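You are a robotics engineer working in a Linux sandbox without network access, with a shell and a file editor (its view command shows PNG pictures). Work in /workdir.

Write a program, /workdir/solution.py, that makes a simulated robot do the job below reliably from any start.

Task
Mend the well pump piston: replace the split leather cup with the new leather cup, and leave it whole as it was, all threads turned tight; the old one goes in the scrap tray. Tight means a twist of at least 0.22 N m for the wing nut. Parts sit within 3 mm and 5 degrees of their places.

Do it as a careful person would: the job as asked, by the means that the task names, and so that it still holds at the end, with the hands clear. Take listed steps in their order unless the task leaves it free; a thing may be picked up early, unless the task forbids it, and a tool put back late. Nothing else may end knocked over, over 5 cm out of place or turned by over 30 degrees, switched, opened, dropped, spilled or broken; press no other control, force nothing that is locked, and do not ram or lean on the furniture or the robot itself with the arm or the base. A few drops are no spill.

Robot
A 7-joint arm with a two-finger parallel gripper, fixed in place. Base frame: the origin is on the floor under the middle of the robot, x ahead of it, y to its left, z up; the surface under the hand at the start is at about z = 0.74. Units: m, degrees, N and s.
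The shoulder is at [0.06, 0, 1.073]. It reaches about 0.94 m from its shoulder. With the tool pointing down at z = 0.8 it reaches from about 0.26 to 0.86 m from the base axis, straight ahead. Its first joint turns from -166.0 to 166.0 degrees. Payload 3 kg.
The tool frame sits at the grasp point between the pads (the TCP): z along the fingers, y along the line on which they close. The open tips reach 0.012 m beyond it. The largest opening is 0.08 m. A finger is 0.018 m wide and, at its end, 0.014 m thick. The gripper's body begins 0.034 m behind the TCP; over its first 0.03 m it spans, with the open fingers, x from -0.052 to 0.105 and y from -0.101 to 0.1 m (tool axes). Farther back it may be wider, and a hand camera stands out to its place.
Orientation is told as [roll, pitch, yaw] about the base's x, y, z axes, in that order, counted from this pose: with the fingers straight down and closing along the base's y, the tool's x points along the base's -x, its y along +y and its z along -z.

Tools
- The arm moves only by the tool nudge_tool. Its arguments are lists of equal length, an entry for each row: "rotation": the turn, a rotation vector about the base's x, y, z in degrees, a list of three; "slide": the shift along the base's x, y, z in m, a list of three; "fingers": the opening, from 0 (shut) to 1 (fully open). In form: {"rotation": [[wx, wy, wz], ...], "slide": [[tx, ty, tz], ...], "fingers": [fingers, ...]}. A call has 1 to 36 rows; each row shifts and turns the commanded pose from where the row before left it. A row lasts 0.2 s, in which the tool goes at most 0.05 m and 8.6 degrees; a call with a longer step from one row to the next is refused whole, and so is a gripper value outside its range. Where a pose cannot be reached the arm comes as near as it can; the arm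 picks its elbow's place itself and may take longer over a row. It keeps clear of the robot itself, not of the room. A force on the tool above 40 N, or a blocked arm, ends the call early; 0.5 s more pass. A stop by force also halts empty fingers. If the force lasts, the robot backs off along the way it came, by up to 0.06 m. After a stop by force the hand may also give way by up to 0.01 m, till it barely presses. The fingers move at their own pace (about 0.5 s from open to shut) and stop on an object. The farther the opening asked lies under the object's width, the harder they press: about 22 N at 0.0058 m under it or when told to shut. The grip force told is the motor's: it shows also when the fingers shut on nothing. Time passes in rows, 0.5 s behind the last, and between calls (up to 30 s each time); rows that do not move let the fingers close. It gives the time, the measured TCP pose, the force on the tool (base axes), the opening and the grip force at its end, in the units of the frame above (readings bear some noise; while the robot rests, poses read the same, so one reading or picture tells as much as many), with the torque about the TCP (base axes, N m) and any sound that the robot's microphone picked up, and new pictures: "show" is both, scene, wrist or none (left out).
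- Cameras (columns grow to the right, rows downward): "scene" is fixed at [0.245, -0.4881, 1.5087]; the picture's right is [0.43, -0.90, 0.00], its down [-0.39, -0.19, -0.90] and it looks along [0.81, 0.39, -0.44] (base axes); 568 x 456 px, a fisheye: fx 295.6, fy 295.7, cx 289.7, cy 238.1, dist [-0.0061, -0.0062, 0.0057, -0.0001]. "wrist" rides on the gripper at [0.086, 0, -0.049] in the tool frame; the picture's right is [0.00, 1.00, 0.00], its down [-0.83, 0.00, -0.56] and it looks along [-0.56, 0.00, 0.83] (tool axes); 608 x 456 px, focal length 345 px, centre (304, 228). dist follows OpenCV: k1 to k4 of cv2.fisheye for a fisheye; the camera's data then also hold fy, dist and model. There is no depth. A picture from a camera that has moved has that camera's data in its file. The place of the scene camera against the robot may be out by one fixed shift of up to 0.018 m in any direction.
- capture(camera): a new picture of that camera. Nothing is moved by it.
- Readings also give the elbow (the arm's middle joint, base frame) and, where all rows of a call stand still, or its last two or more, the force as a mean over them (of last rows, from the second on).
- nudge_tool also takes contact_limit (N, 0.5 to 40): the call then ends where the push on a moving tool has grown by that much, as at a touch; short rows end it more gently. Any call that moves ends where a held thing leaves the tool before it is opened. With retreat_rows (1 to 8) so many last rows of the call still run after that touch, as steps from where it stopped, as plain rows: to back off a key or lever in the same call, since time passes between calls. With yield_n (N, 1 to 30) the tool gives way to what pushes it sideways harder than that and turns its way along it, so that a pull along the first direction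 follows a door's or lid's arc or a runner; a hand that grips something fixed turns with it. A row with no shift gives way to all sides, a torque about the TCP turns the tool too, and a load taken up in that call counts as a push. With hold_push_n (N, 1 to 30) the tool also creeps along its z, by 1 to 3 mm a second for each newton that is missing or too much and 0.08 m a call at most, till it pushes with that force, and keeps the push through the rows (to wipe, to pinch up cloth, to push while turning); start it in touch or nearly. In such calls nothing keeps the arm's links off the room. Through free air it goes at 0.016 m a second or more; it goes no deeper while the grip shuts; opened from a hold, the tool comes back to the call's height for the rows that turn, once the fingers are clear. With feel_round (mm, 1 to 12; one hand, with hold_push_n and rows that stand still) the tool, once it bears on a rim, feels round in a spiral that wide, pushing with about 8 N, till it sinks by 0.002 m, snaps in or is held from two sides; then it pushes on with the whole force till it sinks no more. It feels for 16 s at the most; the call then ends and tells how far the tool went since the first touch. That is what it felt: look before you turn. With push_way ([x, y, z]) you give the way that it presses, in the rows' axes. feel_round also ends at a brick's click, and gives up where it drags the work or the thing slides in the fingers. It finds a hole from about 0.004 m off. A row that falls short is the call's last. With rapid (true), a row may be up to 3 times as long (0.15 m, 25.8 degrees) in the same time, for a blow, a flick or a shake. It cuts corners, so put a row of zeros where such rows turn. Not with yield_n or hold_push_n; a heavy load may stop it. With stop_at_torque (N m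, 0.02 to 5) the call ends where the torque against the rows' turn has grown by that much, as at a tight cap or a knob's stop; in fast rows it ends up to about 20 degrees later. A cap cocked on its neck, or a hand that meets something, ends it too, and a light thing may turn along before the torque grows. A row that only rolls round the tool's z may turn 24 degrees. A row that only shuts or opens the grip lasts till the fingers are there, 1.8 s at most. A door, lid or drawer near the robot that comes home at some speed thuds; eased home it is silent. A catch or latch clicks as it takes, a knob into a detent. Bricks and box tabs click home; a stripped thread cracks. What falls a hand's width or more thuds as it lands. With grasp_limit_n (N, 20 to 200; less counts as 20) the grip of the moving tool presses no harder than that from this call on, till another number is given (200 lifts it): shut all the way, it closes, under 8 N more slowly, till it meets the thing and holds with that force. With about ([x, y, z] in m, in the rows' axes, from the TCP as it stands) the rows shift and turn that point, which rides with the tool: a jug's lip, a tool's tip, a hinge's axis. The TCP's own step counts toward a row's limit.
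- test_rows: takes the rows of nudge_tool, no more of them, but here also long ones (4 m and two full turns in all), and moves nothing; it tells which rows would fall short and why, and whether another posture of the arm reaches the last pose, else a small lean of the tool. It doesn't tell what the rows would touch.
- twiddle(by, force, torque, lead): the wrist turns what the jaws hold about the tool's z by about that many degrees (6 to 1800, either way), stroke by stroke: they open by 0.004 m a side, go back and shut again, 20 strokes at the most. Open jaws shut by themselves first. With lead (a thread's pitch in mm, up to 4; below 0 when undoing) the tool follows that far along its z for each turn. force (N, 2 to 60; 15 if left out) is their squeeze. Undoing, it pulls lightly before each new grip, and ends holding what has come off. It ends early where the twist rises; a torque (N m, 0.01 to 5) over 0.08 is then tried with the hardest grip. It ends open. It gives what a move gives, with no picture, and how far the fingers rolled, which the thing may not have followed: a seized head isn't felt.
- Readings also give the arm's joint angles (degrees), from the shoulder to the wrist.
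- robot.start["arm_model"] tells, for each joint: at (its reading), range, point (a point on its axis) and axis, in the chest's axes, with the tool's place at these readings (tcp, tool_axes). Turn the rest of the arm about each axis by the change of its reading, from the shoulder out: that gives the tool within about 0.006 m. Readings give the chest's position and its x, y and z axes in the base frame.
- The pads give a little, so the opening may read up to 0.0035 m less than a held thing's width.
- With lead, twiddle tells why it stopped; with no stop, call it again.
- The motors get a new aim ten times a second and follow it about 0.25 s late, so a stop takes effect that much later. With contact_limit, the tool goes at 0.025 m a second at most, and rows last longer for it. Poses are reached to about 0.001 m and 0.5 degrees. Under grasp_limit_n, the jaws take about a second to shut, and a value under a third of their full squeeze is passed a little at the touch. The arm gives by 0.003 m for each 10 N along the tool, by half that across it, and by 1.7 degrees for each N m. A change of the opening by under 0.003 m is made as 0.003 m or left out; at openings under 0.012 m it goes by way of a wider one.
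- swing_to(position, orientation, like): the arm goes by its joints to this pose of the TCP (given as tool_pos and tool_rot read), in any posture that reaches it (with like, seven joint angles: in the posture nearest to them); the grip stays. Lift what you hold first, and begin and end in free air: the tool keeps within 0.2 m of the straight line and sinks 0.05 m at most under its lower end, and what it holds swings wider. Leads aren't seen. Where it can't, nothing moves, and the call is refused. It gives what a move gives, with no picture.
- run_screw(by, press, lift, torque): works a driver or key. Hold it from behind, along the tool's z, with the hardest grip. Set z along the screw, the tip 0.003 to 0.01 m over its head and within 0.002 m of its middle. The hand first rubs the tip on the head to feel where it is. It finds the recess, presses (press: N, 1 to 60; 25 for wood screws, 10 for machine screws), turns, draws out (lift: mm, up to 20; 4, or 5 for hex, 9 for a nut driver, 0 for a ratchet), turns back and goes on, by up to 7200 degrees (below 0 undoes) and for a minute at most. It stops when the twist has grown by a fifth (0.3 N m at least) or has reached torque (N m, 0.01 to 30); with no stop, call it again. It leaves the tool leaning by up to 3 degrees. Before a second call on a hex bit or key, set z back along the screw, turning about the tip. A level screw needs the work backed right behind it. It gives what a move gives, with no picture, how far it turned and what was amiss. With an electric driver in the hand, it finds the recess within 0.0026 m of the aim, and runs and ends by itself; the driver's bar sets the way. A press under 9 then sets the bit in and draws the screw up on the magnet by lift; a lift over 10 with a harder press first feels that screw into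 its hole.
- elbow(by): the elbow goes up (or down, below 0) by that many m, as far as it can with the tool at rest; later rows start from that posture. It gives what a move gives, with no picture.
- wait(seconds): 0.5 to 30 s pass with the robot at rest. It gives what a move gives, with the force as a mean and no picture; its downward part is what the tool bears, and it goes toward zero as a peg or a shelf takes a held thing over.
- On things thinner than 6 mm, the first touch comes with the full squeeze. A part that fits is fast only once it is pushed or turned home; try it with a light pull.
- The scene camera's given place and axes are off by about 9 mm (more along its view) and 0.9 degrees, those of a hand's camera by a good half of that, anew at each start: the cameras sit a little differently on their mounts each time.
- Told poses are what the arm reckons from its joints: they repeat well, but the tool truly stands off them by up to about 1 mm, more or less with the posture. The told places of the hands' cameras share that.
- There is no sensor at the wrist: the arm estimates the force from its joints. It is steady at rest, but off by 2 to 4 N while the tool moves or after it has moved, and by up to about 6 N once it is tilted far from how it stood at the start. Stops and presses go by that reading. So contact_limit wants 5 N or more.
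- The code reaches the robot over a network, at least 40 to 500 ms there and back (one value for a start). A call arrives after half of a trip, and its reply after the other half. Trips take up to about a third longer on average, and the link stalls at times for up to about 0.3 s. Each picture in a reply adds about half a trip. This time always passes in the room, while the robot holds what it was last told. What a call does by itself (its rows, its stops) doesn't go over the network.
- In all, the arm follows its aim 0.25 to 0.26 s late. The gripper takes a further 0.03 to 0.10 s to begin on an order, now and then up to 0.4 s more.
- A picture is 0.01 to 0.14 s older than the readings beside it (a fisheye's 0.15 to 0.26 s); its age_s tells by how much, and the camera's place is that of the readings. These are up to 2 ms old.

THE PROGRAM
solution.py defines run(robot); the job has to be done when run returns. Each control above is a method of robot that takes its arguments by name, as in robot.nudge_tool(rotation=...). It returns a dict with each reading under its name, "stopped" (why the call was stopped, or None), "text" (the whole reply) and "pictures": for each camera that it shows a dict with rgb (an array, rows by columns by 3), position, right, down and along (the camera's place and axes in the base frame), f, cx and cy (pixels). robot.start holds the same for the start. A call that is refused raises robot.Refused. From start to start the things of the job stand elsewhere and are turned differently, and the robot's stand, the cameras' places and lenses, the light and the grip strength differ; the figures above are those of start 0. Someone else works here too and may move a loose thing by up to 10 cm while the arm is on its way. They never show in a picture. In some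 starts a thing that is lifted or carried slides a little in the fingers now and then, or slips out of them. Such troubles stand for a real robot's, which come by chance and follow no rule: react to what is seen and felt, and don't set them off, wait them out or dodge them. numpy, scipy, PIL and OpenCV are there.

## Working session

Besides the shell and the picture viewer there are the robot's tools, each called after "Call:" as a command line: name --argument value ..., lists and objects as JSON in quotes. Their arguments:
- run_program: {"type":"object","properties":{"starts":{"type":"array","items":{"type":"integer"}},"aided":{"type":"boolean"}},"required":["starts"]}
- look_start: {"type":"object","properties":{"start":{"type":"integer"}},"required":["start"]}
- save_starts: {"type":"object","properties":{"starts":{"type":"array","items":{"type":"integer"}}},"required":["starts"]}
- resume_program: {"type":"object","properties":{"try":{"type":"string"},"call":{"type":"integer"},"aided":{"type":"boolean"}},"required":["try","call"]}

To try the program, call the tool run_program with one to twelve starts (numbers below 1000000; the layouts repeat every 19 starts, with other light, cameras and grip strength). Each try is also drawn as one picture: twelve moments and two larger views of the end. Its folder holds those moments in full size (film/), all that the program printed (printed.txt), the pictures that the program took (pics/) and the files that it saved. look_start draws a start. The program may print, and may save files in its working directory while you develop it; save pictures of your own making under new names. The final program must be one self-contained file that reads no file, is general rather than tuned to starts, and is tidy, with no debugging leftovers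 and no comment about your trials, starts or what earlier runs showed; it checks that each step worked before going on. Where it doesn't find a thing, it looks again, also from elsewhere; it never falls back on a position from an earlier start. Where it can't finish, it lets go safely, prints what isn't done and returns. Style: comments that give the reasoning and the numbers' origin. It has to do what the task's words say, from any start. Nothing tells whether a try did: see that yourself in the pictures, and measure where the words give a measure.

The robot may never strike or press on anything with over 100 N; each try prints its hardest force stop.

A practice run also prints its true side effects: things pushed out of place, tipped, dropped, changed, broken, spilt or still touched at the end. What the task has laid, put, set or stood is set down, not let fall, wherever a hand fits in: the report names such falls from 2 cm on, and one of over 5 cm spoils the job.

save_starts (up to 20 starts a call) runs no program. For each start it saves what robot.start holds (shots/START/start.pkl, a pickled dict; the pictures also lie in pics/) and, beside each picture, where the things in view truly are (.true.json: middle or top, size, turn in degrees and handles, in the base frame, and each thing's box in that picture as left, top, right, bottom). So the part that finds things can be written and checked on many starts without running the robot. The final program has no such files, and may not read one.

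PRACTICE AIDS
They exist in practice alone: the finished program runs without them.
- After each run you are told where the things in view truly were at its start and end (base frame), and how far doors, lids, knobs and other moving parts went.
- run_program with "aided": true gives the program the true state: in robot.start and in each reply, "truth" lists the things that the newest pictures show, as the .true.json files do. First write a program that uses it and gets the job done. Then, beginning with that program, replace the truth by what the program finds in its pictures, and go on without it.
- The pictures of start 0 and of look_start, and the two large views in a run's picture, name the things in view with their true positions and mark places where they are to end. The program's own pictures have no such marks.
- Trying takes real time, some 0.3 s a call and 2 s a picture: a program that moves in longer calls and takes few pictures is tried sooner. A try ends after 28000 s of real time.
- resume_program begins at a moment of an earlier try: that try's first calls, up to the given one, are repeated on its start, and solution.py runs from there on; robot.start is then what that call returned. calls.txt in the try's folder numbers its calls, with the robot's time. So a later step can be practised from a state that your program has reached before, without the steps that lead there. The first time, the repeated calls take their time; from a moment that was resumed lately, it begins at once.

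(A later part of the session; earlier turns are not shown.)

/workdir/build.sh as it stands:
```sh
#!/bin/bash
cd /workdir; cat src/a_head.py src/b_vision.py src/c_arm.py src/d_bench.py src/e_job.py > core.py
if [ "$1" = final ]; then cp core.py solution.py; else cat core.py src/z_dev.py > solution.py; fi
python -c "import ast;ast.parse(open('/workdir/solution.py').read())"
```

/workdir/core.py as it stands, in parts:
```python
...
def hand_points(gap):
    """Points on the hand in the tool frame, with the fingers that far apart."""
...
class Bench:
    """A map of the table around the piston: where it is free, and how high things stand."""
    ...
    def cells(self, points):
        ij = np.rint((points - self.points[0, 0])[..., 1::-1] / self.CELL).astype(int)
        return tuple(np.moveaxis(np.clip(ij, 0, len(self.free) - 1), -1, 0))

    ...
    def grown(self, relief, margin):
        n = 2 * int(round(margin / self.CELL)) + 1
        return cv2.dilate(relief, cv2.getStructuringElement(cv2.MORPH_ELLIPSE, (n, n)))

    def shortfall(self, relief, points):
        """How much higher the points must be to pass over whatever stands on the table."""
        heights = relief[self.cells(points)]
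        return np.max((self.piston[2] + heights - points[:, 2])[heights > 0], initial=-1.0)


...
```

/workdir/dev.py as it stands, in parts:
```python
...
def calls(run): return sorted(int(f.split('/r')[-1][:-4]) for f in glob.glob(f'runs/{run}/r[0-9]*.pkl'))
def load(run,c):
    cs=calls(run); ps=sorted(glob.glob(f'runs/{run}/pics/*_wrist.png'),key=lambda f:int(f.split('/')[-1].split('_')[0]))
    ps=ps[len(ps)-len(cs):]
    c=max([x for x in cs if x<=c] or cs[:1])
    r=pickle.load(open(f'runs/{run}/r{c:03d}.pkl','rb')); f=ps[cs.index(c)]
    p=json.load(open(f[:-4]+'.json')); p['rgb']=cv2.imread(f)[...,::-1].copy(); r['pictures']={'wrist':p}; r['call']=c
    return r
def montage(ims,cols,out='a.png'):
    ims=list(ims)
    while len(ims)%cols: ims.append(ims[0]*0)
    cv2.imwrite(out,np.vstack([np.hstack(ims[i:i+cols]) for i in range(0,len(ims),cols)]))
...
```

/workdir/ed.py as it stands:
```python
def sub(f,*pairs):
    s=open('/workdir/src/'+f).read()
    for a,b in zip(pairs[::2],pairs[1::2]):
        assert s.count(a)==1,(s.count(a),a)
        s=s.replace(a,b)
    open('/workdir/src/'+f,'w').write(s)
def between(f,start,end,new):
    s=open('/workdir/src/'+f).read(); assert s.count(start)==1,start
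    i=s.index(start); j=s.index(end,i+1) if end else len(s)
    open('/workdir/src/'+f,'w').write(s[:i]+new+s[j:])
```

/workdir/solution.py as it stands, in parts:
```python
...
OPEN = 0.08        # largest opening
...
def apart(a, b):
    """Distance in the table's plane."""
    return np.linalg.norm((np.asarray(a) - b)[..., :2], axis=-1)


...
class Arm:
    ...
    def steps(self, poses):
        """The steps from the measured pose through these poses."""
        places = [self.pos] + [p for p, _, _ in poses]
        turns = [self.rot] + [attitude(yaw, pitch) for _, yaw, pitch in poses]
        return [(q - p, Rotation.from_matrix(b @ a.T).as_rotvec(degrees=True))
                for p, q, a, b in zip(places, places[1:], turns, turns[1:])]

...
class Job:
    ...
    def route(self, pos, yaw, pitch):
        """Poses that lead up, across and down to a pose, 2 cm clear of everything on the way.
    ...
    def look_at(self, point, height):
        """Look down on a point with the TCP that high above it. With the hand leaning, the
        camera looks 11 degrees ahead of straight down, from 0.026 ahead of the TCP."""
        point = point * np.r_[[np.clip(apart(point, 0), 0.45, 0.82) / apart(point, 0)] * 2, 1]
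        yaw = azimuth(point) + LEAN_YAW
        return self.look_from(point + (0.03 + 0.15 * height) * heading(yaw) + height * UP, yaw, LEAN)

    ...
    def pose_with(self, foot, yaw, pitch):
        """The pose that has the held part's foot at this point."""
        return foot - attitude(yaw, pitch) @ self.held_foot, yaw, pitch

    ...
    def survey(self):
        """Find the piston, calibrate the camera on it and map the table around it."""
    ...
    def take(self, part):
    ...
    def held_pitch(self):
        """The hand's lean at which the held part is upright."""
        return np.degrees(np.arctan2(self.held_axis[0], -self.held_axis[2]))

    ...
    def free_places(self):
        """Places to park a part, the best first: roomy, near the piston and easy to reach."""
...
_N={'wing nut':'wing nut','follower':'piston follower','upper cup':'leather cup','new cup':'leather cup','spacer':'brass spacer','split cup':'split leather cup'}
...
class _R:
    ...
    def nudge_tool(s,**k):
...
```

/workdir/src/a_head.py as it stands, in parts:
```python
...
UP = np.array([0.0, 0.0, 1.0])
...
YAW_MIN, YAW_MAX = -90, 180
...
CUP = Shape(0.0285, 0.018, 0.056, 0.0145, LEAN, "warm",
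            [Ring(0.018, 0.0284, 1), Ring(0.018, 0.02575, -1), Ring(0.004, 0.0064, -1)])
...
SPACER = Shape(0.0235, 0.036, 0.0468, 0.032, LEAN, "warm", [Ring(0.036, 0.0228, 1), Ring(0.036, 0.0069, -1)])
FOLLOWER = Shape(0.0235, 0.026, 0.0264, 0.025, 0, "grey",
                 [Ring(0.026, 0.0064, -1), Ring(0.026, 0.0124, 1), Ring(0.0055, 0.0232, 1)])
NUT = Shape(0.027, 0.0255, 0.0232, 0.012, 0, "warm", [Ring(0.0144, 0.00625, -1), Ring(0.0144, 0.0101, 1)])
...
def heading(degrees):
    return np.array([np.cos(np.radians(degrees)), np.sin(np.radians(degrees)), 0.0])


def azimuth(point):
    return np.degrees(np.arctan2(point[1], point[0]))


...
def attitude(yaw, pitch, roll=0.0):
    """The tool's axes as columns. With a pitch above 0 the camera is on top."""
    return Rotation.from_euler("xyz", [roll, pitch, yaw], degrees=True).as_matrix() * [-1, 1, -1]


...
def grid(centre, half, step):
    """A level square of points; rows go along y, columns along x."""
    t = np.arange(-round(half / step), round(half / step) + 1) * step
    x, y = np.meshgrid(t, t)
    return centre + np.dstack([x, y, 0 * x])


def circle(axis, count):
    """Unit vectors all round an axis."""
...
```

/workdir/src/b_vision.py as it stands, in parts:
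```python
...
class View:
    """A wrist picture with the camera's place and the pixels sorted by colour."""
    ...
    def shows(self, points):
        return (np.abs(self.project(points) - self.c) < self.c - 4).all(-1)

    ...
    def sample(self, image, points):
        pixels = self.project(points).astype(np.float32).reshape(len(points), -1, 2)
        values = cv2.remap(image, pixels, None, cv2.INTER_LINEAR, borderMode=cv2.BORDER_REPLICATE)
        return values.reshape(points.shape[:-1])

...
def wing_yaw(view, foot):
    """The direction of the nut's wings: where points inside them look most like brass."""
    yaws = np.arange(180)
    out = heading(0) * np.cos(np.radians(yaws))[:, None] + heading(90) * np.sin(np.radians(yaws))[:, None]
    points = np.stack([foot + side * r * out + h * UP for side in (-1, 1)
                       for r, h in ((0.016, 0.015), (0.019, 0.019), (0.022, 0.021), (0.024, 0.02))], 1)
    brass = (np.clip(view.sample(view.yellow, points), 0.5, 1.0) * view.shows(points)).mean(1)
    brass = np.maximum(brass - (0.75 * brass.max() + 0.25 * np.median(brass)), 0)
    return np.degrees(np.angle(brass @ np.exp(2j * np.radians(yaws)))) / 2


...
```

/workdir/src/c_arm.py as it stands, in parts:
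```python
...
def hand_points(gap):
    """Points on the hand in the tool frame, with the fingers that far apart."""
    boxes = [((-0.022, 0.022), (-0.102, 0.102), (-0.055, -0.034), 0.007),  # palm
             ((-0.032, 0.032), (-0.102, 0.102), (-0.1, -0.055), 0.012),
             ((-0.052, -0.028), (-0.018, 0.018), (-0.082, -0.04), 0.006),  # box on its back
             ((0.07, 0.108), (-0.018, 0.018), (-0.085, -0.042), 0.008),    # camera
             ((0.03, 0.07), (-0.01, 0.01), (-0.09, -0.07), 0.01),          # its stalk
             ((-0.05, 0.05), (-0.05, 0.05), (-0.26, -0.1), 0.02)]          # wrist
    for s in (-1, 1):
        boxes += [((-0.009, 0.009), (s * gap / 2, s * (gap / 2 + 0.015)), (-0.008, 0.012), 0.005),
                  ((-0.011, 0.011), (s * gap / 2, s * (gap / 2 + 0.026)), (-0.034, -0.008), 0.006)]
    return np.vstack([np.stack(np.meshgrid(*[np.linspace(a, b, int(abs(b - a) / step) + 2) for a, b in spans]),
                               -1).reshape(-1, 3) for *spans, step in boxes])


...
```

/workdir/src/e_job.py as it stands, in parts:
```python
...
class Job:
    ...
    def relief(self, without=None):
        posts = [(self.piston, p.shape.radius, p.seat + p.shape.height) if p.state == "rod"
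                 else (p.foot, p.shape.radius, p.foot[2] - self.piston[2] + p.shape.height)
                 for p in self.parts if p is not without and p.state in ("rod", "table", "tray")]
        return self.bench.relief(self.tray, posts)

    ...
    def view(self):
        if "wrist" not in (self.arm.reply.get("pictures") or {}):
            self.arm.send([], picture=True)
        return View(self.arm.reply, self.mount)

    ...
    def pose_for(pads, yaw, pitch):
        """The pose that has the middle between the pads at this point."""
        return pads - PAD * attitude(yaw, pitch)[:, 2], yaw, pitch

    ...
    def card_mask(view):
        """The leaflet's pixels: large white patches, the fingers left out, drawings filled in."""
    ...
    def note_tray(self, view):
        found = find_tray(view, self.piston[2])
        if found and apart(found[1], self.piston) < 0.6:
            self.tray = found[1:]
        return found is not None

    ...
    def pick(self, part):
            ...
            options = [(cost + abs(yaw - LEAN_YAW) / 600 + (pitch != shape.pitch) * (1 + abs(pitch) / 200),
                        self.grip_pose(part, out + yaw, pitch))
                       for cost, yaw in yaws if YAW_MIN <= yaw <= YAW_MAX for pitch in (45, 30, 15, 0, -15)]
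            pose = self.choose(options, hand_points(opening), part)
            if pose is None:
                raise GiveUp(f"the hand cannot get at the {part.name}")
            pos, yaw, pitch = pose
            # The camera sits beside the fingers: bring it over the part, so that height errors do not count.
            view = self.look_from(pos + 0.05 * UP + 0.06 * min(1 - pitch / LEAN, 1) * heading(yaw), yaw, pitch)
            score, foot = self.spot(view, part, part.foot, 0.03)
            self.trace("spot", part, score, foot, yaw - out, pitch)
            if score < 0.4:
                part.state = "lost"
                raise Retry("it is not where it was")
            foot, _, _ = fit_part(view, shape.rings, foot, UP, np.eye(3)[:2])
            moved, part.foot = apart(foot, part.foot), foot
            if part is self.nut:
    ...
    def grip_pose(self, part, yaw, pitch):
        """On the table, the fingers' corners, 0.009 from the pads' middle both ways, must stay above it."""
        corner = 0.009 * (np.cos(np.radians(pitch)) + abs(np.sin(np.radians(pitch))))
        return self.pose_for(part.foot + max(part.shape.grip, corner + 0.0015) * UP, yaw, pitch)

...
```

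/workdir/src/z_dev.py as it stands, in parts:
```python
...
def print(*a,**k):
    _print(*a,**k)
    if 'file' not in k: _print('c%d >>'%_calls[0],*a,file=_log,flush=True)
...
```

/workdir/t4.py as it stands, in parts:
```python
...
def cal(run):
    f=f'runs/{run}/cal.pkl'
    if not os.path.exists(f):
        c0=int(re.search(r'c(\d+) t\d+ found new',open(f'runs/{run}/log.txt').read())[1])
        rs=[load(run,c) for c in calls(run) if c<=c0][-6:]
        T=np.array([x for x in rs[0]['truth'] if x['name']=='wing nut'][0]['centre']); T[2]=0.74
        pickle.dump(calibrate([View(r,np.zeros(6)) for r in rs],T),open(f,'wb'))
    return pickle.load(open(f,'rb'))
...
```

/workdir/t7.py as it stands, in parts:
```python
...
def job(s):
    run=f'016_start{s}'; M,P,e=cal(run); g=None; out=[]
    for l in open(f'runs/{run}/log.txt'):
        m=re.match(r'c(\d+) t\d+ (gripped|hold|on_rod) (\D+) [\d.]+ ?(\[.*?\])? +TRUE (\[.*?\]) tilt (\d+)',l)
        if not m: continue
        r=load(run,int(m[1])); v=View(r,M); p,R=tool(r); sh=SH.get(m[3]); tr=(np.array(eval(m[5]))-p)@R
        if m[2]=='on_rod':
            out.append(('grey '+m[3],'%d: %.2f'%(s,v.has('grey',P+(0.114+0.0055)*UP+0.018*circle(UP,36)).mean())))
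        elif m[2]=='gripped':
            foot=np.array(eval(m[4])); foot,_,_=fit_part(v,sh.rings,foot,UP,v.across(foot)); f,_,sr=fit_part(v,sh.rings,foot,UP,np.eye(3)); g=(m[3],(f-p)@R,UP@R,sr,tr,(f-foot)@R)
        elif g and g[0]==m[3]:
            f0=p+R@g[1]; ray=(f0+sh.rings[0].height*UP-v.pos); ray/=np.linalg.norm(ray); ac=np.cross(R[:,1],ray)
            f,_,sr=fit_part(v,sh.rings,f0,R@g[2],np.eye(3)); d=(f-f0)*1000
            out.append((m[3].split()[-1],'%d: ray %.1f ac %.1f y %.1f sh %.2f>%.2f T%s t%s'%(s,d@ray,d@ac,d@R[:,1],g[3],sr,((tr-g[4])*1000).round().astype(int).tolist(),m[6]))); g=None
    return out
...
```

```bash
cd /workdir && for s in 10 6 17; do echo == $s; grep -E "wing nut" runs/017_start$s/log.txt | grep -v -E " nut wing| inc " | cut -c1-170; done; grep -H -E "STOP|SLIDE" runs/017_start*/log.txt | grep -v -E "split cup.*-> (19|2|3)" | cut -c1-200 | sed 's/runs\///; s/\/log.txt//'; tail -25 runs/017_start10/calls.txt | cut -c1-200
```

```text
== 10
c104 t285 parked wing nut 0.0009  TRUE [0.516, 0.247, 0.753] tilt 0 yaw -34.0
c233 t587 spot wing nut 0.8056 [0.5157, 0.2479, 0.7396] 120.3 0  TRUE [0.516, 0.247, 0.753] tilt 0 yaw -34.0
c242 >> fit the wing nut: the fingers missed it; trying again
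c244 t605 spot wing nut 0 None 120.3 0  TRUE [0.578, 0.321, 0.753] tilt 0 yaw -37.0
c244 >> fit the wing nut: it is not where it was; trying again
c245 t609 found wing nut 0.8734 [0.5773, 0.3219, 0.7396]  TRUE [0.578, 0.321, 0.753] tilt 0 yaw -37.0
c245 >> Not finished: the hand cannot get at the wing nut. Still to do: fit the wing nut
== 6
c109 t300 parked wing nut 0.0003  TRUE [0.527, 0.287, 0.753] tilt 0 yaw -31.0
c226 t576 spot wing nut 0.8394 [0.5258, 0.2877, 0.741] 120.5 0  TRUE [0.527, 0.287, 0.753] tilt 0 yaw -31.0
c228 t581 spot wing nut 0.7075 [0.5262, 0.288, 0.741] 30.32 0  TRUE [0.527, 0.287, 0.753] tilt 0 yaw -31.0
c230 t586 spot wing nut 0.8533 [0.5258, 0.2872, 0.741] 120.3 0  TRUE [0.527, 0.287, 0.753] tilt 0 yaw -31.0
c237 >> fit the wing nut: the hand met something on its way down; trying again
c239 t607 spot wing nut 0.7083 [0.5258, 0.2877, 0.741] 30.34 0  TRUE [0.527, 0.287, 0.753] tilt 0 yaw -31.0
c241 t612 spot wing nut 0.8482 [0.5261, 0.2869, 0.741] 120.2 0  TRUE [0.527, 0.287, 0.753] tilt 0 yaw -31.0
c243 t617 spot wing nut 0.7126 [0.5264, 0.2879, 0.741] 29.89 0  TRUE [0.527, 0.287, 0.753] tilt 0 yaw -31.0
c247 t628 gripped wing nut 0.6667 [0.5265, 0.2876, 0.7414]  TRUE [0.527, 0.288, 0.753] tilt 0 yaw -31.0
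c249 t638 hold wing nut 0.7708 0.6667 [-0.3, 0.1, -0.4]  TRUE [0.647, 0.406, 0.921] tilt 1 yaw -148.0
c251 t641 nut down wing nut -0.0023  TRUE [0.647, 0.407, 0.903] tilt 0 yaw -147.0
c252 t648 nut turned wing nut -0.004  TRUE [0.647, 0.407, 0.902] tilt 0 yaw -57.0
c340 t882 twist wing nut 0.95 0.94  TRUE [0.647, 0.407, 0.893] tilt 0 yaw 179.0
c340 >> Done: the new cup is in, the wing nut is tight and the split cup is in the tray.
== 17
c125 t314 parked wing nut 0.0007  TRUE [0.315, 0.357, 0.753] tilt 0 yaw -11.0
c233 t574 spot wing nut 0.7973 [0.3147, 0.3571, 0.7402] 120 0  TRUE [0.315, 0.357, 0.753] tilt 0 yaw -11.0
c235 t579 spot wing nut 0.6757 [0.3148, 0.3573, 0.7402] 29.88 0  TRUE [0.315, 0.357, 0.753] tilt 0 yaw -11.0
c237 t584 spot wing nut 0.7957 [0.3145, 0.3571, 0.7402] 120 0  TRUE [0.315, 0.357, 0.753] tilt 0 yaw -11.0
c243 >> fit the wing nut: the hand met something on its way down; trying again
c245 t602 spot wing nut 0.6795 [0.3152, 0.3574, 0.7402] 29.88 0  TRUE [0.315, 0.357, 0.753] tilt 0 yaw -11.0
c247 t607 spot wing nut 0.8195 [0.3144, 0.357, 0.7402] 120.1 0  TRUE [0.315, 0.357, 0.753] tilt 0 yaw -11.0
c249 t612 spot wing nut 0.6784 [0.3148, 0.3573, 0.7402] 29.37 0  TRUE [0.315, 0.357, 0.753] tilt 0 yaw -11.0
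c252 t621 gripped wing nut 0.8542 [0.3147, 0.357, 0.74]  TRUE [0.315, 0.357, 0.753] tilt 0 yaw -11.0
c254 t630 hold wing nut 0.7361 0.8542 [-0.1, 0.1, -0.2]  TRUE [0.435, 0.478, 0.922] tilt 0 yaw -132.0
c258 t635 nut down wing nut -0.0028  TRUE [0.435, 0.477, 0.903] tilt 0 yaw -132.0
c259 t642 nut turned wing nut -0.0042  TRUE [0.435, 0.477, 0.902] tilt 0 yaw -42.0
c347 t864 twist wing nut 0.82 0.87  TRUE [0.435, 0.477, 0.893] tilt 0 yaw -160.0
c347 >> Done: the new cup is in, the wing nut is tight and the split cup is in the tray.
017_start10:c144 STOP stopped in row 17: the held thing left the tool; the commanded pose is now the measured one [0.3529, 0.5279, 0.795]
017_start10:c144 SLIDE spacer [-14.5   0.7  14.7] tilt 0 -> 0 z 0.795 gap 0.0 ['show']
017_start14:c201 STOP stopped in row 2: it sank and bears again, or is held from two sides; the commanded pose is now the measured one [0.6441, 0.0323, 0.8262]
017_start18:c154 SLIDE split cup [ 1.7 -0.6 -0.7] tilt 3 -> 13 z 0.801 gap 0.0547 ['show']
017_start3:c119 STOP stopped in row 11: the held thing left the tool; the commanded pose is now the measured one [0.3529, 0.4907, 0.8507]
017_start3:c119 SLIDE follower [-1.9 21.4 83.4] tilt 0 -> 0 z 0.851 gap 0.0 ['show']
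017_start3:c200 STOP stopped in row 2: it sank and bears again, or is held from two sides; the commanded pose is now the measured one [0.4682, 0.4428, 0.826]
017_start3:c217 STOP stopped in row 2: it sank and bears again, or is held from two sides; the commanded pose is now the measured one [0.4675, 0.4425, 0.9068]
017_start3:c217 SLIDE spacer [-1.1 -0.3 -0.3] tilt 7 -> 4 z 0.907 gap 0.0456 ['show', 'hold_push_n', 'feel_round', 'push_way']
017_start3:c219 STOP stopped in row 2: it sank and bears again, or is held from two sides; the commanded pose is now the measured one [0.4696, 0.4419, 0.849]
017_start3:c219 SLIDE spacer [-0.9 -0.4 -0.3] tilt 4 -> 0 z 0.849 gap 0.0456 ['show', 'hold_push_n', 'feel_round', 'push_way']
223 561.7 s nudge_tool
224 562.7 s nudge_tool
225 564.4 s nudge_tool
226 569.4 s nudge_tool
227 570.5 s nudge_tool
228 571.5 s nudge_tool
229 575.8 s nudge_tool
230 577.5 s nudge_tool
231 583.2 s nudge_tool
232 583.5 s test_rows
233 587.2 s nudge_tool
234 589.9 s nudge_tool
235 593.5 s nudge_tool
236 594.6 s nudge_tool
237 595.6 s nudge_tool
238 596.7 s nudge_tool
239 597.7 s nudge_tool
240 599.4 s nudge_tool
241 601.1 s nudge_tool
242 602.5 s nudge_tool
243 602.8 s test_rows
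244 605.3 s nudge_tool
245 609.3 s nudge_tool
246 611.5 s nudge_tool
247 613.6 s nudge_tool
```

```bash
cd /workdir && cat > t8.py <<'EOF'
from t4 import *
def mkjob(run):
    M,P,e=cal(run)
    c0=int(re.search(r'c(\d+) t\d+ found new',open(f'runs/{run}/log.txt').read())[1])
    rs=[load(run,c) for c in calls(run) if c<=c0]
    class R: start=rs[-1]
    j=Job(R); j.mount,j.piston=M,P; vs=[View(r,M) for r in rs]
    for v in vs: v.masks['card']=j.card_mask(v)
    j.bench=Bench(P,vs)
    for v in vs: j.note_tray(v)
    return j
def mapim(j,marks=()):
    r=j.relief(); im=np.zeros(r.shape+(3,),np.uint8); im[j.bench.free]=(120,60,0); im[r>0]=np.clip(60+r[r>0]*1500,0,255)[:,None]
    for m in marks: cv2.circle(im,tuple(int(x) for x in j.bench.cells(np.array(m))[::-1]),10,(0,0,255),1)
    return im[::-1]
if __name__=='__main__':
    j=mkjob('017_start10'); a=cv2.resize(mapim(j,[[0.578,0.321,0.74]]),(456,456))
    ims=[np.hstack([a,np.zeros((456,152,3),np.uint8)])]
    for run,c in (('017_start10',245),('017_start6',226),('017_start17',233)):
        r=load(run,c); v=View(r,cal(run)[0]); im=r['pictures']['wrist']['rgb'][...,::-1].copy()
        y=np.clip((v.yellow-0.5)*510,0,255).astype(np.uint8); im[:150,:200]=cv2.resize(y,(200,150))[...,None]; ims.append(im)
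        T=np.array([x for x in r['truth'] if x['name']=='wing nut'][0]['centre']); T[2]=0.74; print(wing_yaw(v,T))
    montage(ims,2)
EOF
python t8.py
```

```text
-36.614932912185246
58.976093427558304
78.52196953055436
```

View /workdir/a.png

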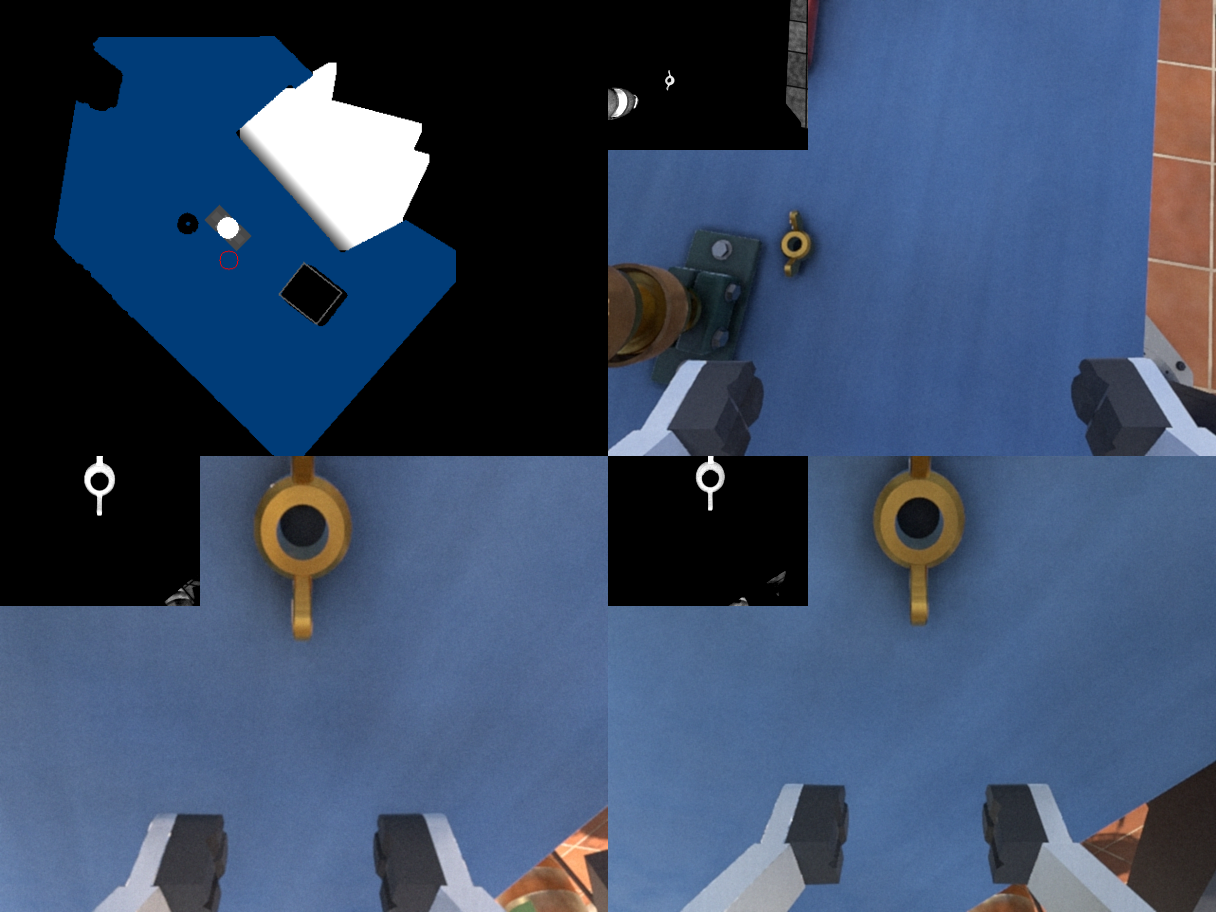

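```bash
cd /workdir && cat > t9.py <<'EOF'
from t8 import *
j=mkjob('017_start10'); j.old.state='lost'; j.new.state='rod'; p=j.nut; p.state='table'; p.foot=np.array([0.5773, 0.3219, 0.7396]); p.yaw=-36.6
rel=j.bench.grown(j.relief(p),0.002); pts=hand_points(0.0352); out=azimuth(p.foot)
for yaw in (113.4,123.4,143.4,163.4,173.4,-6.6,-36.6,-56.6):
  s=''
  for pitch in (45,30,15,0,-15):
    pos,_,_=j.grip_pose(p,yaw,pitch); pl=pos+pts@attitude(yaw,pitch).T; h=rel[j.bench.cells(pl)]; d=np.where(h>0,j.piston[2]+h-pl[:,2],-1); k=d.argmax()
    s+=' | %d: %.3f h%.3f %s'%(pitch,d[k],h[k],(pts[k]*1000).round().astype(int).tolist())
  print(round(yaw-out),s)
EOF
python t9.py
```

```text
84  | 45: 0.132 h0.140 [-52, -18, -40] | 30: 0.115 h0.140 [-52, -18, -40] | 15: 0.099 h0.140 [-52, -18, -40] | 0: 0.073 h0.128 [-52, -18, -40] | -15: 0.002 h0.008 [-9, -29, 12]
94  | 45: 0.120 h0.128 [-52, -18, -40] | 30: 0.103 h0.128 [-52, -18, -40] | 15: 0.087 h0.128 [-52, -18, -40] | 0: 0.025 h0.140 [-50, -50, -100] | -15: 0.003 h0.008 [-4, -29, 12]
114  | 45: 0.124 h0.154 [-22, -75, -41] | 30: 0.107 h0.154 [-22, -68, -48] | 15: 0.097 h0.140 [-22, -82, -34] | 0: 0.079 h0.128 [-22, -75, -34] | -15: 0.005 h0.008 [4, -33, 12]
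134  | 45: 0.120 h0.154 [-9, -82, -34] | 30: 0.116 h0.154 [-16, -82, -34] | 15: 0.111 h0.154 [-22, -82, -34] | 0: 0.105 h0.154 [-22, -82, -34] | -15: 0.088 h0.140 [-16, -95, -34]
144  | 45: 0.111 h0.140 [-16, -82, -34] | 30: 0.106 h0.154 [3, -88, -34] | 15: 0.108 h0.154 [-9, -82, -34] | 0: 0.105 h0.154 [-16, -88, -34] | -15: 0.101 h0.154 [-16, -88, -34]
-36  | 45: 0.089 h0.140 [16, 82, -34] | 30: 0.089 h0.140 [9, 75, -34] | 15: 0.101 h0.154 [16, 82, -34] | 0: 0.105 h0.154 [3, 82, -34] | -15: 0.108 h0.154 [9, 82, -34]
-66  | 45: 0.007 h0.008 [-9, 33, 12] | 30: 0.007 h0.008 [-9, 29, 12] | 15: 0.005 h0.008 [-4, 33, 12] | 0: 0.079 h0.128 [22, 61, -34] | -15: 0.097 h0.140 [22, 54, -34]
-86  | 45: 0.000 h0.008 [0, 29, 12] | 30: 0.025 h0.128 [100, 18, -42] | 15: 0.052 h0.128 [78, 18, -42] | 0: 0.071 h0.128 [70, 18, -42] | -15: 0.092 h0.128 [78, 18, -42]
```

```bash
cd /workdir && cat > e3.py <<'EOF'
from ed import *
sub('b_vision.py','''    brass = (np.clip(view.sample(view.yellow, points), 0.5, 1.0) * view.shows(points)).mean(1)
''','''    shown = view.shows(points)
    brass = (np.clip(view.sample(view.yellow, points) - 0.5, 0, 0.5) * shown).sum(1) / np.maximum(shown.sum(1), 1)
''')
sub('c_arm.py','''((0.03, 0.07), (-0.01, 0.01), (-0.09, -0.07), 0.01),          # its stalk
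             ((-0.05, 0.05), (-0.05, 0.05), (-0.26, -0.1), 0.02)]          # wrist
''','''((0.03, 0.07), (-0.01, 0.01), (-0.09, -0.07), 0.01)]          # its stalk
    wrist = [0.05 * circle(UP, 24) + z * UP for z in np.arange(-0.26, -0.09, 0.016)]
''','''    return np.vstack([np.stack(np.meshgrid(*[np.linspace(a, b, int(abs(b - a) / step) + 2) for a, b in spans]),
                               -1).reshape(-1, 3) for *spans, step in boxes])''',
'''    return np.vstack(wrist + [np.stack(np.meshgrid(*[np.linspace(a, b, int(abs(b - a) / step) + 2) for a, b in spans]),
                                       -1).reshape(-1, 3) for *spans, step in boxes])''')
sub('e_job.py','0.05 * UP + 0.06 * min(1 - pitch','0.05 * UP + 0.04 * min(1 - pitch')
EOF
python e3.py; ./build.sh; cat > t10.py <<'EOF'
from t8 import *
import sys
from multiprocessing import Pool
def clear(j,rel,pads,yaw,pitch,pts):
    pos,_,_=j.pose_for(pads,yaw,pitch); return j.bench.shortfall(rel,pos+pts@attitude(yaw,pitch).T)<-0.002
def run1(run):
    j=mkjob(run); j.old.state='lost'; j.new.state='rod'; j.nut.state='lost'; rel0=j.relief(); rel=j.bench.grown(rel0,0.002); rng=np.random.default_rng(0); res={}
    HP={}
    def hp(g):
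        if g not in HP: HP[g]=hand_points(g)
        return HP[g]
    for name,sh in (('nut',NUT),('cup',CUP),('spacer',SPACER),('follower',FOLLOWER)):
        occ=j.bench.grown(rel0,sh.radius*0.9)>0; n=0; cnt={}
        while n<60:
            foot=j.piston+heading(rng.uniform(0,360))*rng.uniform(0.04,0.13)
            if occ[j.bench.cells(foot)]: continue
            n+=1; wy=rng.uniform(0,180); out=azimuth(foot)
            def ok(yaws,width,extra,grip,off=0,pitches=(45,30,15,0,-15)):
                for yaw in yaws:
                    if not YAW_MIN<=yaw-out<=YAW_MAX: continue
                    for p in pitches:
                        corner=0.009*(np.cos(np.radians(p))+abs(np.sin(np.radians(p))))
                        if clear(j,rel,foot+off*heading(yaw)+max(grip,corner+0.0015 if grip<0.02 else 0)*UP,yaw,p,hp(width+extra)): return True
                return False
            Y=lambda base,sk:[base+t+s for t in range(-540,541,180) for s in sk]
            ys=Y(wy,range(-30,31,10)) if sh is NUT else [out+y for y in range(-90,181,10)]
            tests=[('base',lambda:ok(ys,sh.width,0.012,sh.grip)),('tight',lambda:ok(ys,sh.width,0.006,sh.grip)),('high',lambda:ok(ys,sh.width,0.006,max(sh.grip,0.0195),pitches=(30,15,0,-15)))]
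            if sh is NUT: tests+=[('wing',lambda:any(ok(Y(wy,(-20,-10,0,10,20)),0.005,0.012,0.024,o,pitches=(60,45,30,15,0,-15)) for o in (0.021,-0.021))),('tips',lambda:ok(Y(wy+90,(0,)),0.054,0.008,0.023))]
            if sh is CUP: tests+=[('wall',lambda:any(clear(j,rel,foot+s*0.027*heading(y+90)+0.02*UP,y,p,hp(0.012)) for y in ys for s in (1,-1) for p in (30,15,0,-15)))]
            for k,t in tests:
                if t(): break
            else: k='none'
            cnt[k]=cnt.get(k,0)+1
        res[name]=cnt
    return run,res
if __name__=='__main__':
    for r in Pool(2).map(run1,['017_start10','017_start5','017_start14','017_start15']): print(r)
EOF
time python t10.py
```

```text
('017_start10', {'nut': {'base': 52, 'high': 1, 'wing': 5, 'none': 2}, 'cup': {'base': 59, 'wall': 1}, 'spacer': {'base': 53, 'none': 7}, 'follower': {'base': 57, 'none': 3}})
('017_start5', {'nut': {'base': 45, 'none': 6, 'high': 1, 'wing': 7, 'tight': 1}, 'cup': {'base': 51, 'wall': 3, 'none': 5, 'high': 1}, 'spacer': {'base': 46, 'none': 14}, 'follower': {'base': 49, 'none': 11}})
('017_start14', {'nut': {'base': 50, 'high': 5, 'wing': 4, 'none': 1}, 'cup': {'base': 55, 'wall': 4, 'high': 1}, 'spacer': {'base': 55, 'none': 5}, 'follower': {'base': 56, 'none': 4}})
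('017_start15', {'nut': {'base': 45, 'wing': 11, 'high': 2, 'none': 2}, 'cup': {'base': 59, 'wall': 1}, 'spacer': {'base': 53, 'none': 6, 'tight': 1}, 'follower': {'base': 57, 'none': 3}})
real	0m21.949s
user	0m35.280s
sys	0m0.818s
```

```bash
cd /workdir && cat > t11.py <<'EOF'
from t10 import *
def run1(a):
    run,sh=a
    j=mkjob(run); j.old.state='lost'; j.new.state='rod'; j.nut.state='lost'; rel0=j.relief(); rel=j.bench.grown(rel0,0.002)
    occ=j.bench.grown(rel0,sh.radius*0.9)>0; im=mapim(j)[::-1].copy(); pts=hand_points(sh.width+0.008)
    for foot in grid(j.piston,0.2,0.01).reshape(-1,3):
        if occ[j.bench.cells(foot)]: continue
        out=azimuth(foot)
        def ok(ps): return any(clear(j,rel,foot+max(sh.grip,0.009*(np.cos(np.radians(p))+abs(np.sin(np.radians(p))))+0.0015)*UP,out+y,p,pts) for p in ps for y in range(-90,181,10))
        c=None if ok((0,45,30,15,-15)) else (0,255,255) if ok((60,-25)) else (0,0,255)
        if c: cv2.circle(im,tuple(int(x) for x in j.bench.cells(foot)[::-1]),1,c,-1)
    return cv2.resize(im[::-1][150:330,150:330],None,fx=2,fy=2,interpolation=0)
if __name__=='__main__':
    montage(Pool(2).map(run1,[(r,s) for r in ['017_start10','017_start5'] for s in (CUP,SPACER,FOLLOWER)]),3)
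EOF
time python t11.py
```

```text
real	0m12.144s
user	0m22.089s
sys	0m0.742s
```

View /workdir/a.png

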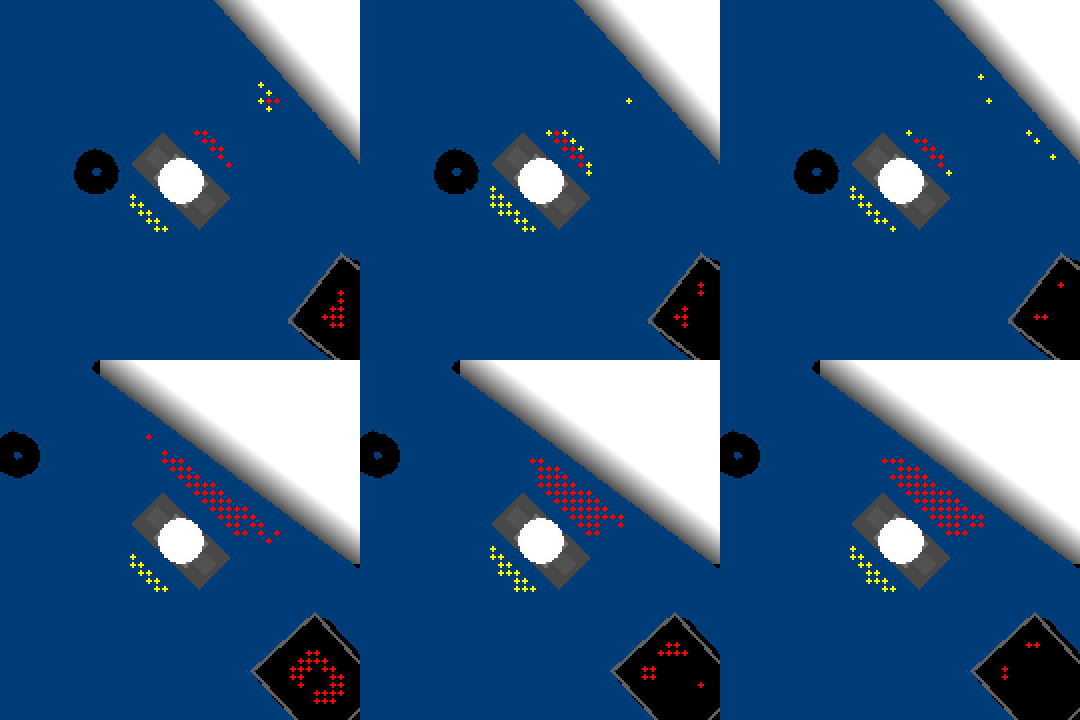

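```bash
cd /workdir && cat > src/x_drop.py <<'EOF'

def run(robot):
    job=Job(_R(robot)); job.survey(); rng=np.random.default_rng(int(job.piston[0]*1e6)); arm=job.arm
    for part in job.upper+[job.old]:
        job.take(part)
        pitch=job.held_pitch(); place=job.free_places()[0]
        poses=job.route(*job.pose_with(place+0.02*UP,azimuth(place)+120,pitch))
        rows=[]
        for s,t in arm.steps(poses):
            n=int(max(np.linalg.norm(s)/0.03,np.linalg.norm(t)/8))+1; rows+=[(s/n,t/n)]*n
        d=apart(arm.pos+np.cumsum([s for s,_ in rows],0),job.piston)
        want=rng.uniform(0.005,0.11); k=int(np.argmin(np.abs(d-want)))
        kw=arm.rows(rows[:36]); kw['fingers']=[0.0 if i<k else 1.0 for i in range(len(kw['slide']))]
        arm.reply=arm.robot.nudge_tool(**kw,show='none'); arm.opening=OPEN; arm.width=None; job.held=None; part.state='lost'
        job.look_at(job.piston+0.1*heading(azimuth(place-job.piston)),0.3)
        c=[x for x in arm.reply['truth'] if x['name']==_N[part.name] and not (part.name=='upper cup' and apart(x['centre'],job.new.foot)<0.01)]
        _print('DROP',part.name,'k%d/%d d%.3f'%(k,len(rows),d[k]),[(round(float(apart(x['centre'],job.piston)),3),x['centre'][2],x.get('tilt')) for x in c],file=_log,flush=True)
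        if not c or apart(c[0]['centre'],job.piston)<0.035: break
EOF
./build.sh; cat src/x_drop.py >> solution.py
```

```text
(no output)
```

Call:
run_program --starts '[20,21,22,23,24,25,26,27]' --aided true

```text
start 20: the program ran to its end; ended at 310 s after 113 calls; force stops 0; side effects: none; picture: runs/018_start20/film.png
truly, at the start (base frame, m): leather cup middle [0.842, 0.093, 0.749], turned -116.0 degrees; brass spacer middle [0.745, 0.03, 0.832], turned -90.0 degrees; leather cup middle [0.745, 0.03, 0.859], turned -90.0 degrees; piston follower middle [0.745, 0.03, 0.867], turned -90.0 degrees; wing nut middle [0.745, 0.03, 0.893], turned -90.0 degrees; split leather cup middle [0.745, 0.03, 0.819], turned -90.0 degrees; scrap tray top [0.784, -0.27, 0.744], turned -115.0 degrees
truly, at the end (base frame, m): leather cup middle [0.842, 0.093, 0.749], turned -116.0 degrees; brass spacer middle [0.745, 0.03, 0.832], turned -90.0 degrees; leather cup middle [0.745, 0.03, 0.859], turned -90.0 degrees; piston follower middle [0.745, 0.03, 0.867], turned -90.0 degrees; wing nut middle [0.745, 0.03, 0.903], turned -41.0 degrees; split leather cup middle [0.745, 0.03, 0.819], turned -90.0 degrees; scrap tray top [0.784, -0.27, 0.744], turned -115.0 degrees

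start 21: the program ran to its end; ended at 328 s after 132 calls; force stops 0; side effects: none; picture: runs/018_start21/film.png
truly, at the start (base frame, m): leather cup middle [0.619, 0.302, 0.749], turned 143.0 degrees; brass spacer middle [0.541, 0.371, 0.832], turned -45.0 degrees; leather cup middle [0.541, 0.371, 0.859], turned -45.0 degrees; piston follower middle [0.541, 0.371, 0.867], turned -45.0 degrees; wing nut middle [0.541, 0.371, 0.893], turned -45.0 degrees; split leather cup middle [0.541, 0.371, 0.819], turned -45.0 degrees; scrap tray top [0.716, 0.167, 0.744], turned -29.0 degrees
truly, at the end (base frame, m): leather cup middle [0.619, 0.302, 0.749], turned 143.0 degrees; brass spacer middle [0.541, 0.371, 0.832], turned -45.0 degrees; leather cup middle [0.541, 0.371, 0.859], turned -45.0 degrees; piston follower middle [0.541, 0.371, 0.867], turned -45.0 degrees; wing nut middle [0.478, 0.442, 0.753], turned -10.0 degrees; split leather cup middle [0.541, 0.371, 0.819], turned -45.0 degrees; scrap tray top [0.716, 0.167, 0.744], turned -29.0 degrees; leaflet middle [0.695, 0.624, 0.873], turned -53.0 degrees

start 22: the program ran to its end; ended at 389 s after 143 calls; force stops 0; side effects: piston worn was dropped, not set down; piston nut was dropped, not set down; piston spacer was dropped, not set down; piston follower was dropped, not set down; picture: runs/018_start22/film.png
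truly, at the start (base frame, m): leather cup middle [0.476, 0.528, 0.749], turned -122.0 degrees; brass spacer middle [0.47, 0.442, 0.832], turned -45.0 degrees; leather cup middle [0.47, 0.442, 0.859], turned -45.0 degrees; piston follower middle [0.47, 0.442, 0.867], turned -45.0 degrees; wing nut middle [0.47, 0.442, 0.893], turned -45.0 degrees; split leather cup middle [0.47, 0.442, 0.819], turned -45.0 degrees; scrap tray top [0.592, 0.201, 0.744], turned -54.0 degrees
truly, at the end (base frame, m): leather cup middle [0.476, 0.528, 0.749], turned -122.0 degrees; brass spacer middle [0.431, 0.397, 0.758], turned -46.0 degrees; leather cup middle [0.431, 0.326, 0.749], turned -35.0 degrees; piston follower middle [0.38, 0.394, 0.757], turned -112.0 degrees; wing nut middle [0.329, 0.384, 0.753], turned -166.0 degrees; split leather cup middle [0.427, 0.399, 0.785], turned -45.0 degrees; scrap tray top [0.592, 0.201, 0.744], turned -54.0 degrees; scrap tray middle [0.592, 0.201, 0.752], turned -54.0 degrees; leaflet middle [0.64, 0.643, 0.873], turned -40.0 degrees

start 23: the program ran to its end; ended at 314 s after 118 calls; force stops 1, the hardest at 49 N; side effects: none; picture: runs/018_start23/film.png
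truly, at the start (base frame, m): leather cup middle [0.758, 0.097, 0.749], turned 136.0 degrees; brass spacer middle [0.745, -0.02, 0.832], turned -90.0 degrees; leather cup middle [0.745, -0.02, 0.859], turned -90.0 degrees; piston follower middle [0.745, -0.02, 0.867], turned -90.0 degrees; wing nut middle [0.745, -0.02, 0.893], turned -90.0 degrees; split leather cup middle [0.745, -0.02, 0.819], turned -90.0 degrees; scrap tray top [0.814, -0.335, 0.744], turned -106.0 degrees
truly, at the end (base frame, m): leather cup middle [0.758, 0.097, 0.749], turned 136.0 degrees; brass spacer middle [0.745, -0.02, 0.832], turned -90.0 degrees; leather cup middle [0.745, -0.02, 0.859], turned -90.0 degrees; piston follower middle [0.745, -0.02, 0.867], turned -90.0 degrees; wing nut middle [0.745, -0.02, 0.903], turned -141.0 degrees; split leather cup middle [0.745, -0.02, 0.819], turned -90.0 degrees; scrap tray top [0.814, -0.335, 0.744], turned -106.0 degrees; leaflet middle [0.992, 0.095, 0.873], turned -100.0 degrees

start 24: the program ran to its end; ended at 371 s after 142 calls; force stops 0; side effects: none; picture: runs/018_start24/film.png
truly, at the start (base frame, m): leather cup middle [0.303, 0.583, 0.749], turned -23.0 degrees; brass spacer middle [0.506, 0.477, 0.832], turned -45.0 degrees; leather cup middle [0.506, 0.477, 0.859], turned -45.0 degrees; piston follower middle [0.506, 0.477, 0.867], turned -45.0 degrees; wing nut middle [0.506, 0.477, 0.893], turned -45.0 degrees; split leather cup middle [0.506, 0.477, 0.819], turned -45.0 degrees; scrap tray top [0.677, 0.305, 0.744], turned -47.0 degrees
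truly, at the end (base frame, m): leather cup middle [0.303, 0.583, 0.749], turned -23.0 degrees; brass spacer middle [0.506, 0.478, 0.832], turned -43.0 degrees; leather cup middle [0.494, 0.194, 0.749], turned 8.0 degrees; piston follower middle [0.439, 0.453, 0.753], turned -23.0 degrees; wing nut middle [0.447, 0.416, 0.753], turned -7.0 degrees; split leather cup middle [0.506, 0.477, 0.819], turned -45.0 degrees; scrap tray top [0.677, 0.305, 0.744], turned -47.0 degrees; leaflet middle [0.619, 0.642, 0.873], turned -37.0 degrees; scrap tray middle [0.677, 0.305, 0.752], turned -47.0 degrees

start 25: the program ran to its end; ended at 315 s after 124 calls; force stops 0; side effects: none; picture: runs/018_start25/film.png
truly, at the start (base frame, m): leather cup middle [0.507, 0.52, 0.749], turned -117.0 degrees; brass spacer middle [0.647, 0.406, 0.832], turned -45.0 degrees; leather cup middle [0.647, 0.406, 0.859], turned -45.0 degrees; piston follower middle [0.647, 0.406, 0.867], turned -45.0 degrees; wing nut middle [0.647, 0.406, 0.893], turned -45.0 degrees; split leather cup middle [0.647, 0.406, 0.819], turned -45.0 degrees; scrap tray top [0.762, 0.21, 0.744], turned -23.0 degrees
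truly, at the end (base frame, m): leather cup middle [0.507, 0.52, 0.749], turned -117.0 degrees; brass spacer middle [0.647, 0.406, 0.832], turned -45.0 degrees; leather cup middle [0.647, 0.406, 0.859], turned -45.0 degrees; piston follower middle [0.647, 0.407, 0.867], turned -46.0 degrees; wing nut middle [0.593, 0.35, 0.753], turned -21.0 degrees; split leather cup middle [0.647, 0.406, 0.819], turned -45.0 degrees; scrap tray top [0.762, 0.21, 0.744], turned -23.0 degrees; scrap tray middle [0.762, 0.21, 0.752], turned -23.0 degrees

start 26: the program ran to its end; ended at 410 s after 134 calls; force stops 0; side effects: none; picture: runs/018_start26/film.png
truly, at the start (base frame, m): leather cup middle [0.483, 0.59, 0.749], turned 100.0 degrees; brass spacer middle [0.576, 0.548, 0.832], turned -45.0 degrees; leather cup middle [0.576, 0.548, 0.859], turned -45.0 degrees; piston follower middle [0.576, 0.548, 0.867], turned -45.0 degrees; wing nut middle [0.576, 0.548, 0.893], turned -45.0 degrees; split leather cup middle [0.576, 0.548, 0.819], turned -45.0 degrees; scrap tray top [0.766, 0.382, 0.744], turned -43.0 degrees
truly, at the end (base frame, m): leather cup middle [0.483, 0.59, 0.749], turned 100.0 degrees; brass spacer middle [0.582, 0.459, 0.763], turned -103.0 degrees; leather cup middle [0.514, 0.472, 0.76], turned -13.0 degrees; piston follower middle [0.504, 0.479, 0.753], turned -81.0 degrees; wing nut middle [0.334, 0.529, 0.752], turned -98.0 degrees; split leather cup middle [0.525, 0.375, 0.749], turned -36.0 degrees; scrap tray top [0.766, 0.382, 0.744], turned -43.0 degrees

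start 27: the program ran to its end; ended at 309 s after 106 calls; force stops 0; side effects: none; picture: runs/018_start27/film.png
truly, at the start (base frame, m): leather cup middle [-0.003, 0.682, 0.749], turned 165.0 degrees; brass spacer middle [0.12, 0.595, 0.832], turned 0.0 degrees; leather cup middle [0.12, 0.595, 0.859], turned 0.0 degrees; piston follower middle [0.12, 0.595, 0.867], turned 0.0 degrees; wing nut middle [0.12, 0.595, 0.893], turned 0.0 degrees; split leather cup middle [0.12, 0.595, 0.819], turned 0.0 degrees; scrap tray top [0.352, 0.599, 0.744], turned 4.0 degrees
truly, at the end (base frame, m): leather cup middle [-0.003, 0.682, 0.749], turned 165.0 degrees; brass spacer middle [0.12, 0.595, 0.832], turned 0.0 degrees; leather cup middle [0.12, 0.595, 0.859], turned 0.0 degrees; piston follower middle [0.12, 0.595, 0.867], turned 0.0 degrees; wing nut middle [0.12, 0.595, 0.903], turned 33.0 degrees; split leather cup middle [0.12, 0.595, 0.819], turned 0.0 degrees; scrap tray top [0.352, 0.599, 0.744], turned 4.0 degrees
```

```bash
cd /workdir && grep -h DROP runs/018_start*/log.txt | sort -k2,2 -k4 | cut -c6-120
```

```text
follower k2/13 d0.020 [(0.001, 0.867, 0)]
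follower k2/16 d0.024 [(0.001, 0.867, 0)]
follower k3/13 d0.038 [(0.071, 0.753, 0)]
follower k3/13 d0.038 [(0.103, 0.757, 117)]
follower k7/13 d0.114 [(0.098, 0.753, 0)]
spacer k2/16 d0.025 [(0.001, 0.832, 0)]
spacer k4/16 d0.062 [(0.06, 0.758, 0)]
spacer k7/16 d0.098 [(0.089, 0.788, 0)]
split cup k4/16 d0.062 [(0.062, 0.785, 0)]
split cup k6/16 d0.086 [(0.18, 0.749, 180)]
upper cup k2/16 d0.025 [(0.284, 0.749, 0)]
upper cup k3/16 d0.050 [(0.095, 0.761, 180)]
upper cup k8/16 d0.110 [(0.123, 0.749, 0)]
wing nut k2/13 d0.025 [(0.001, 0.903, 0)]
wing nut k2/14 d0.025 [(0.001, 0.903, 0)]
wing nut k2/16 d0.024 [(0.001, 0.903, 0)]
wing nut k2/16 d0.024 [(0.243, 0.752, 90)]
wing nut k3/16 d0.048 [(0.153, 0.753, 0)]
wing nut k5/13 d0.097 [(0.078, 0.753, 0)]
wing nut k6/16 d0.085 [(0.081, 0.753, 0)]
wing nut k7/16 d0.098 [(0.096, 0.753, 0)]
```

```bash
cd /workdir && tail -8 runs/018_start23/log.txt | cut -c1-250; grep -n -i -E "force|stop" runs/018_start23/calls.txt | head; python dev.py 3 0.66 018_start22:200 018_start26:200 018_start23:200
```

```text
c71 t210 nut wing nut 0.9583 0.1466 -0.2317  TRUE [0.745, -0.02, 0.899] tilt 0 yaw 132.0
c79 t229 nut wing nut 0.8958 0.1475 -0.3243  TRUE [0.745, -0.02, 0.9] tilt 0 yaw -47.0
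c88 t250 nut wing nut 0.9167 0.1481 -0.1941  TRUE [0.745, -0.02, 0.901] tilt 0 yaw 133.0
c98 t272 nut wing nut 0.9097 0.1493 0.1969  TRUE [0.745, -0.02, 0.902] tilt 0 yaw -47.0
c108 t294 nut wing nut 0.9653 0.1498 -0.1488  TRUE [0.745, -0.02, 0.902] tilt 0 yaw 133.0
c117 STOP stopped in row 8: the force on the tool passed its limit at 49 N (the readings are from after the stop); the commanded pose is now the measured one [0.706, -0.0602, 0.9184]
c117 SLIDE wing nut [-12.9 -53.4  17.5] tilt 1 -> 0 z 0.918 gap 0.08 ['show']
DROP wing nut k2/16 d0.024 [(0.001, 0.903, 0)]
```

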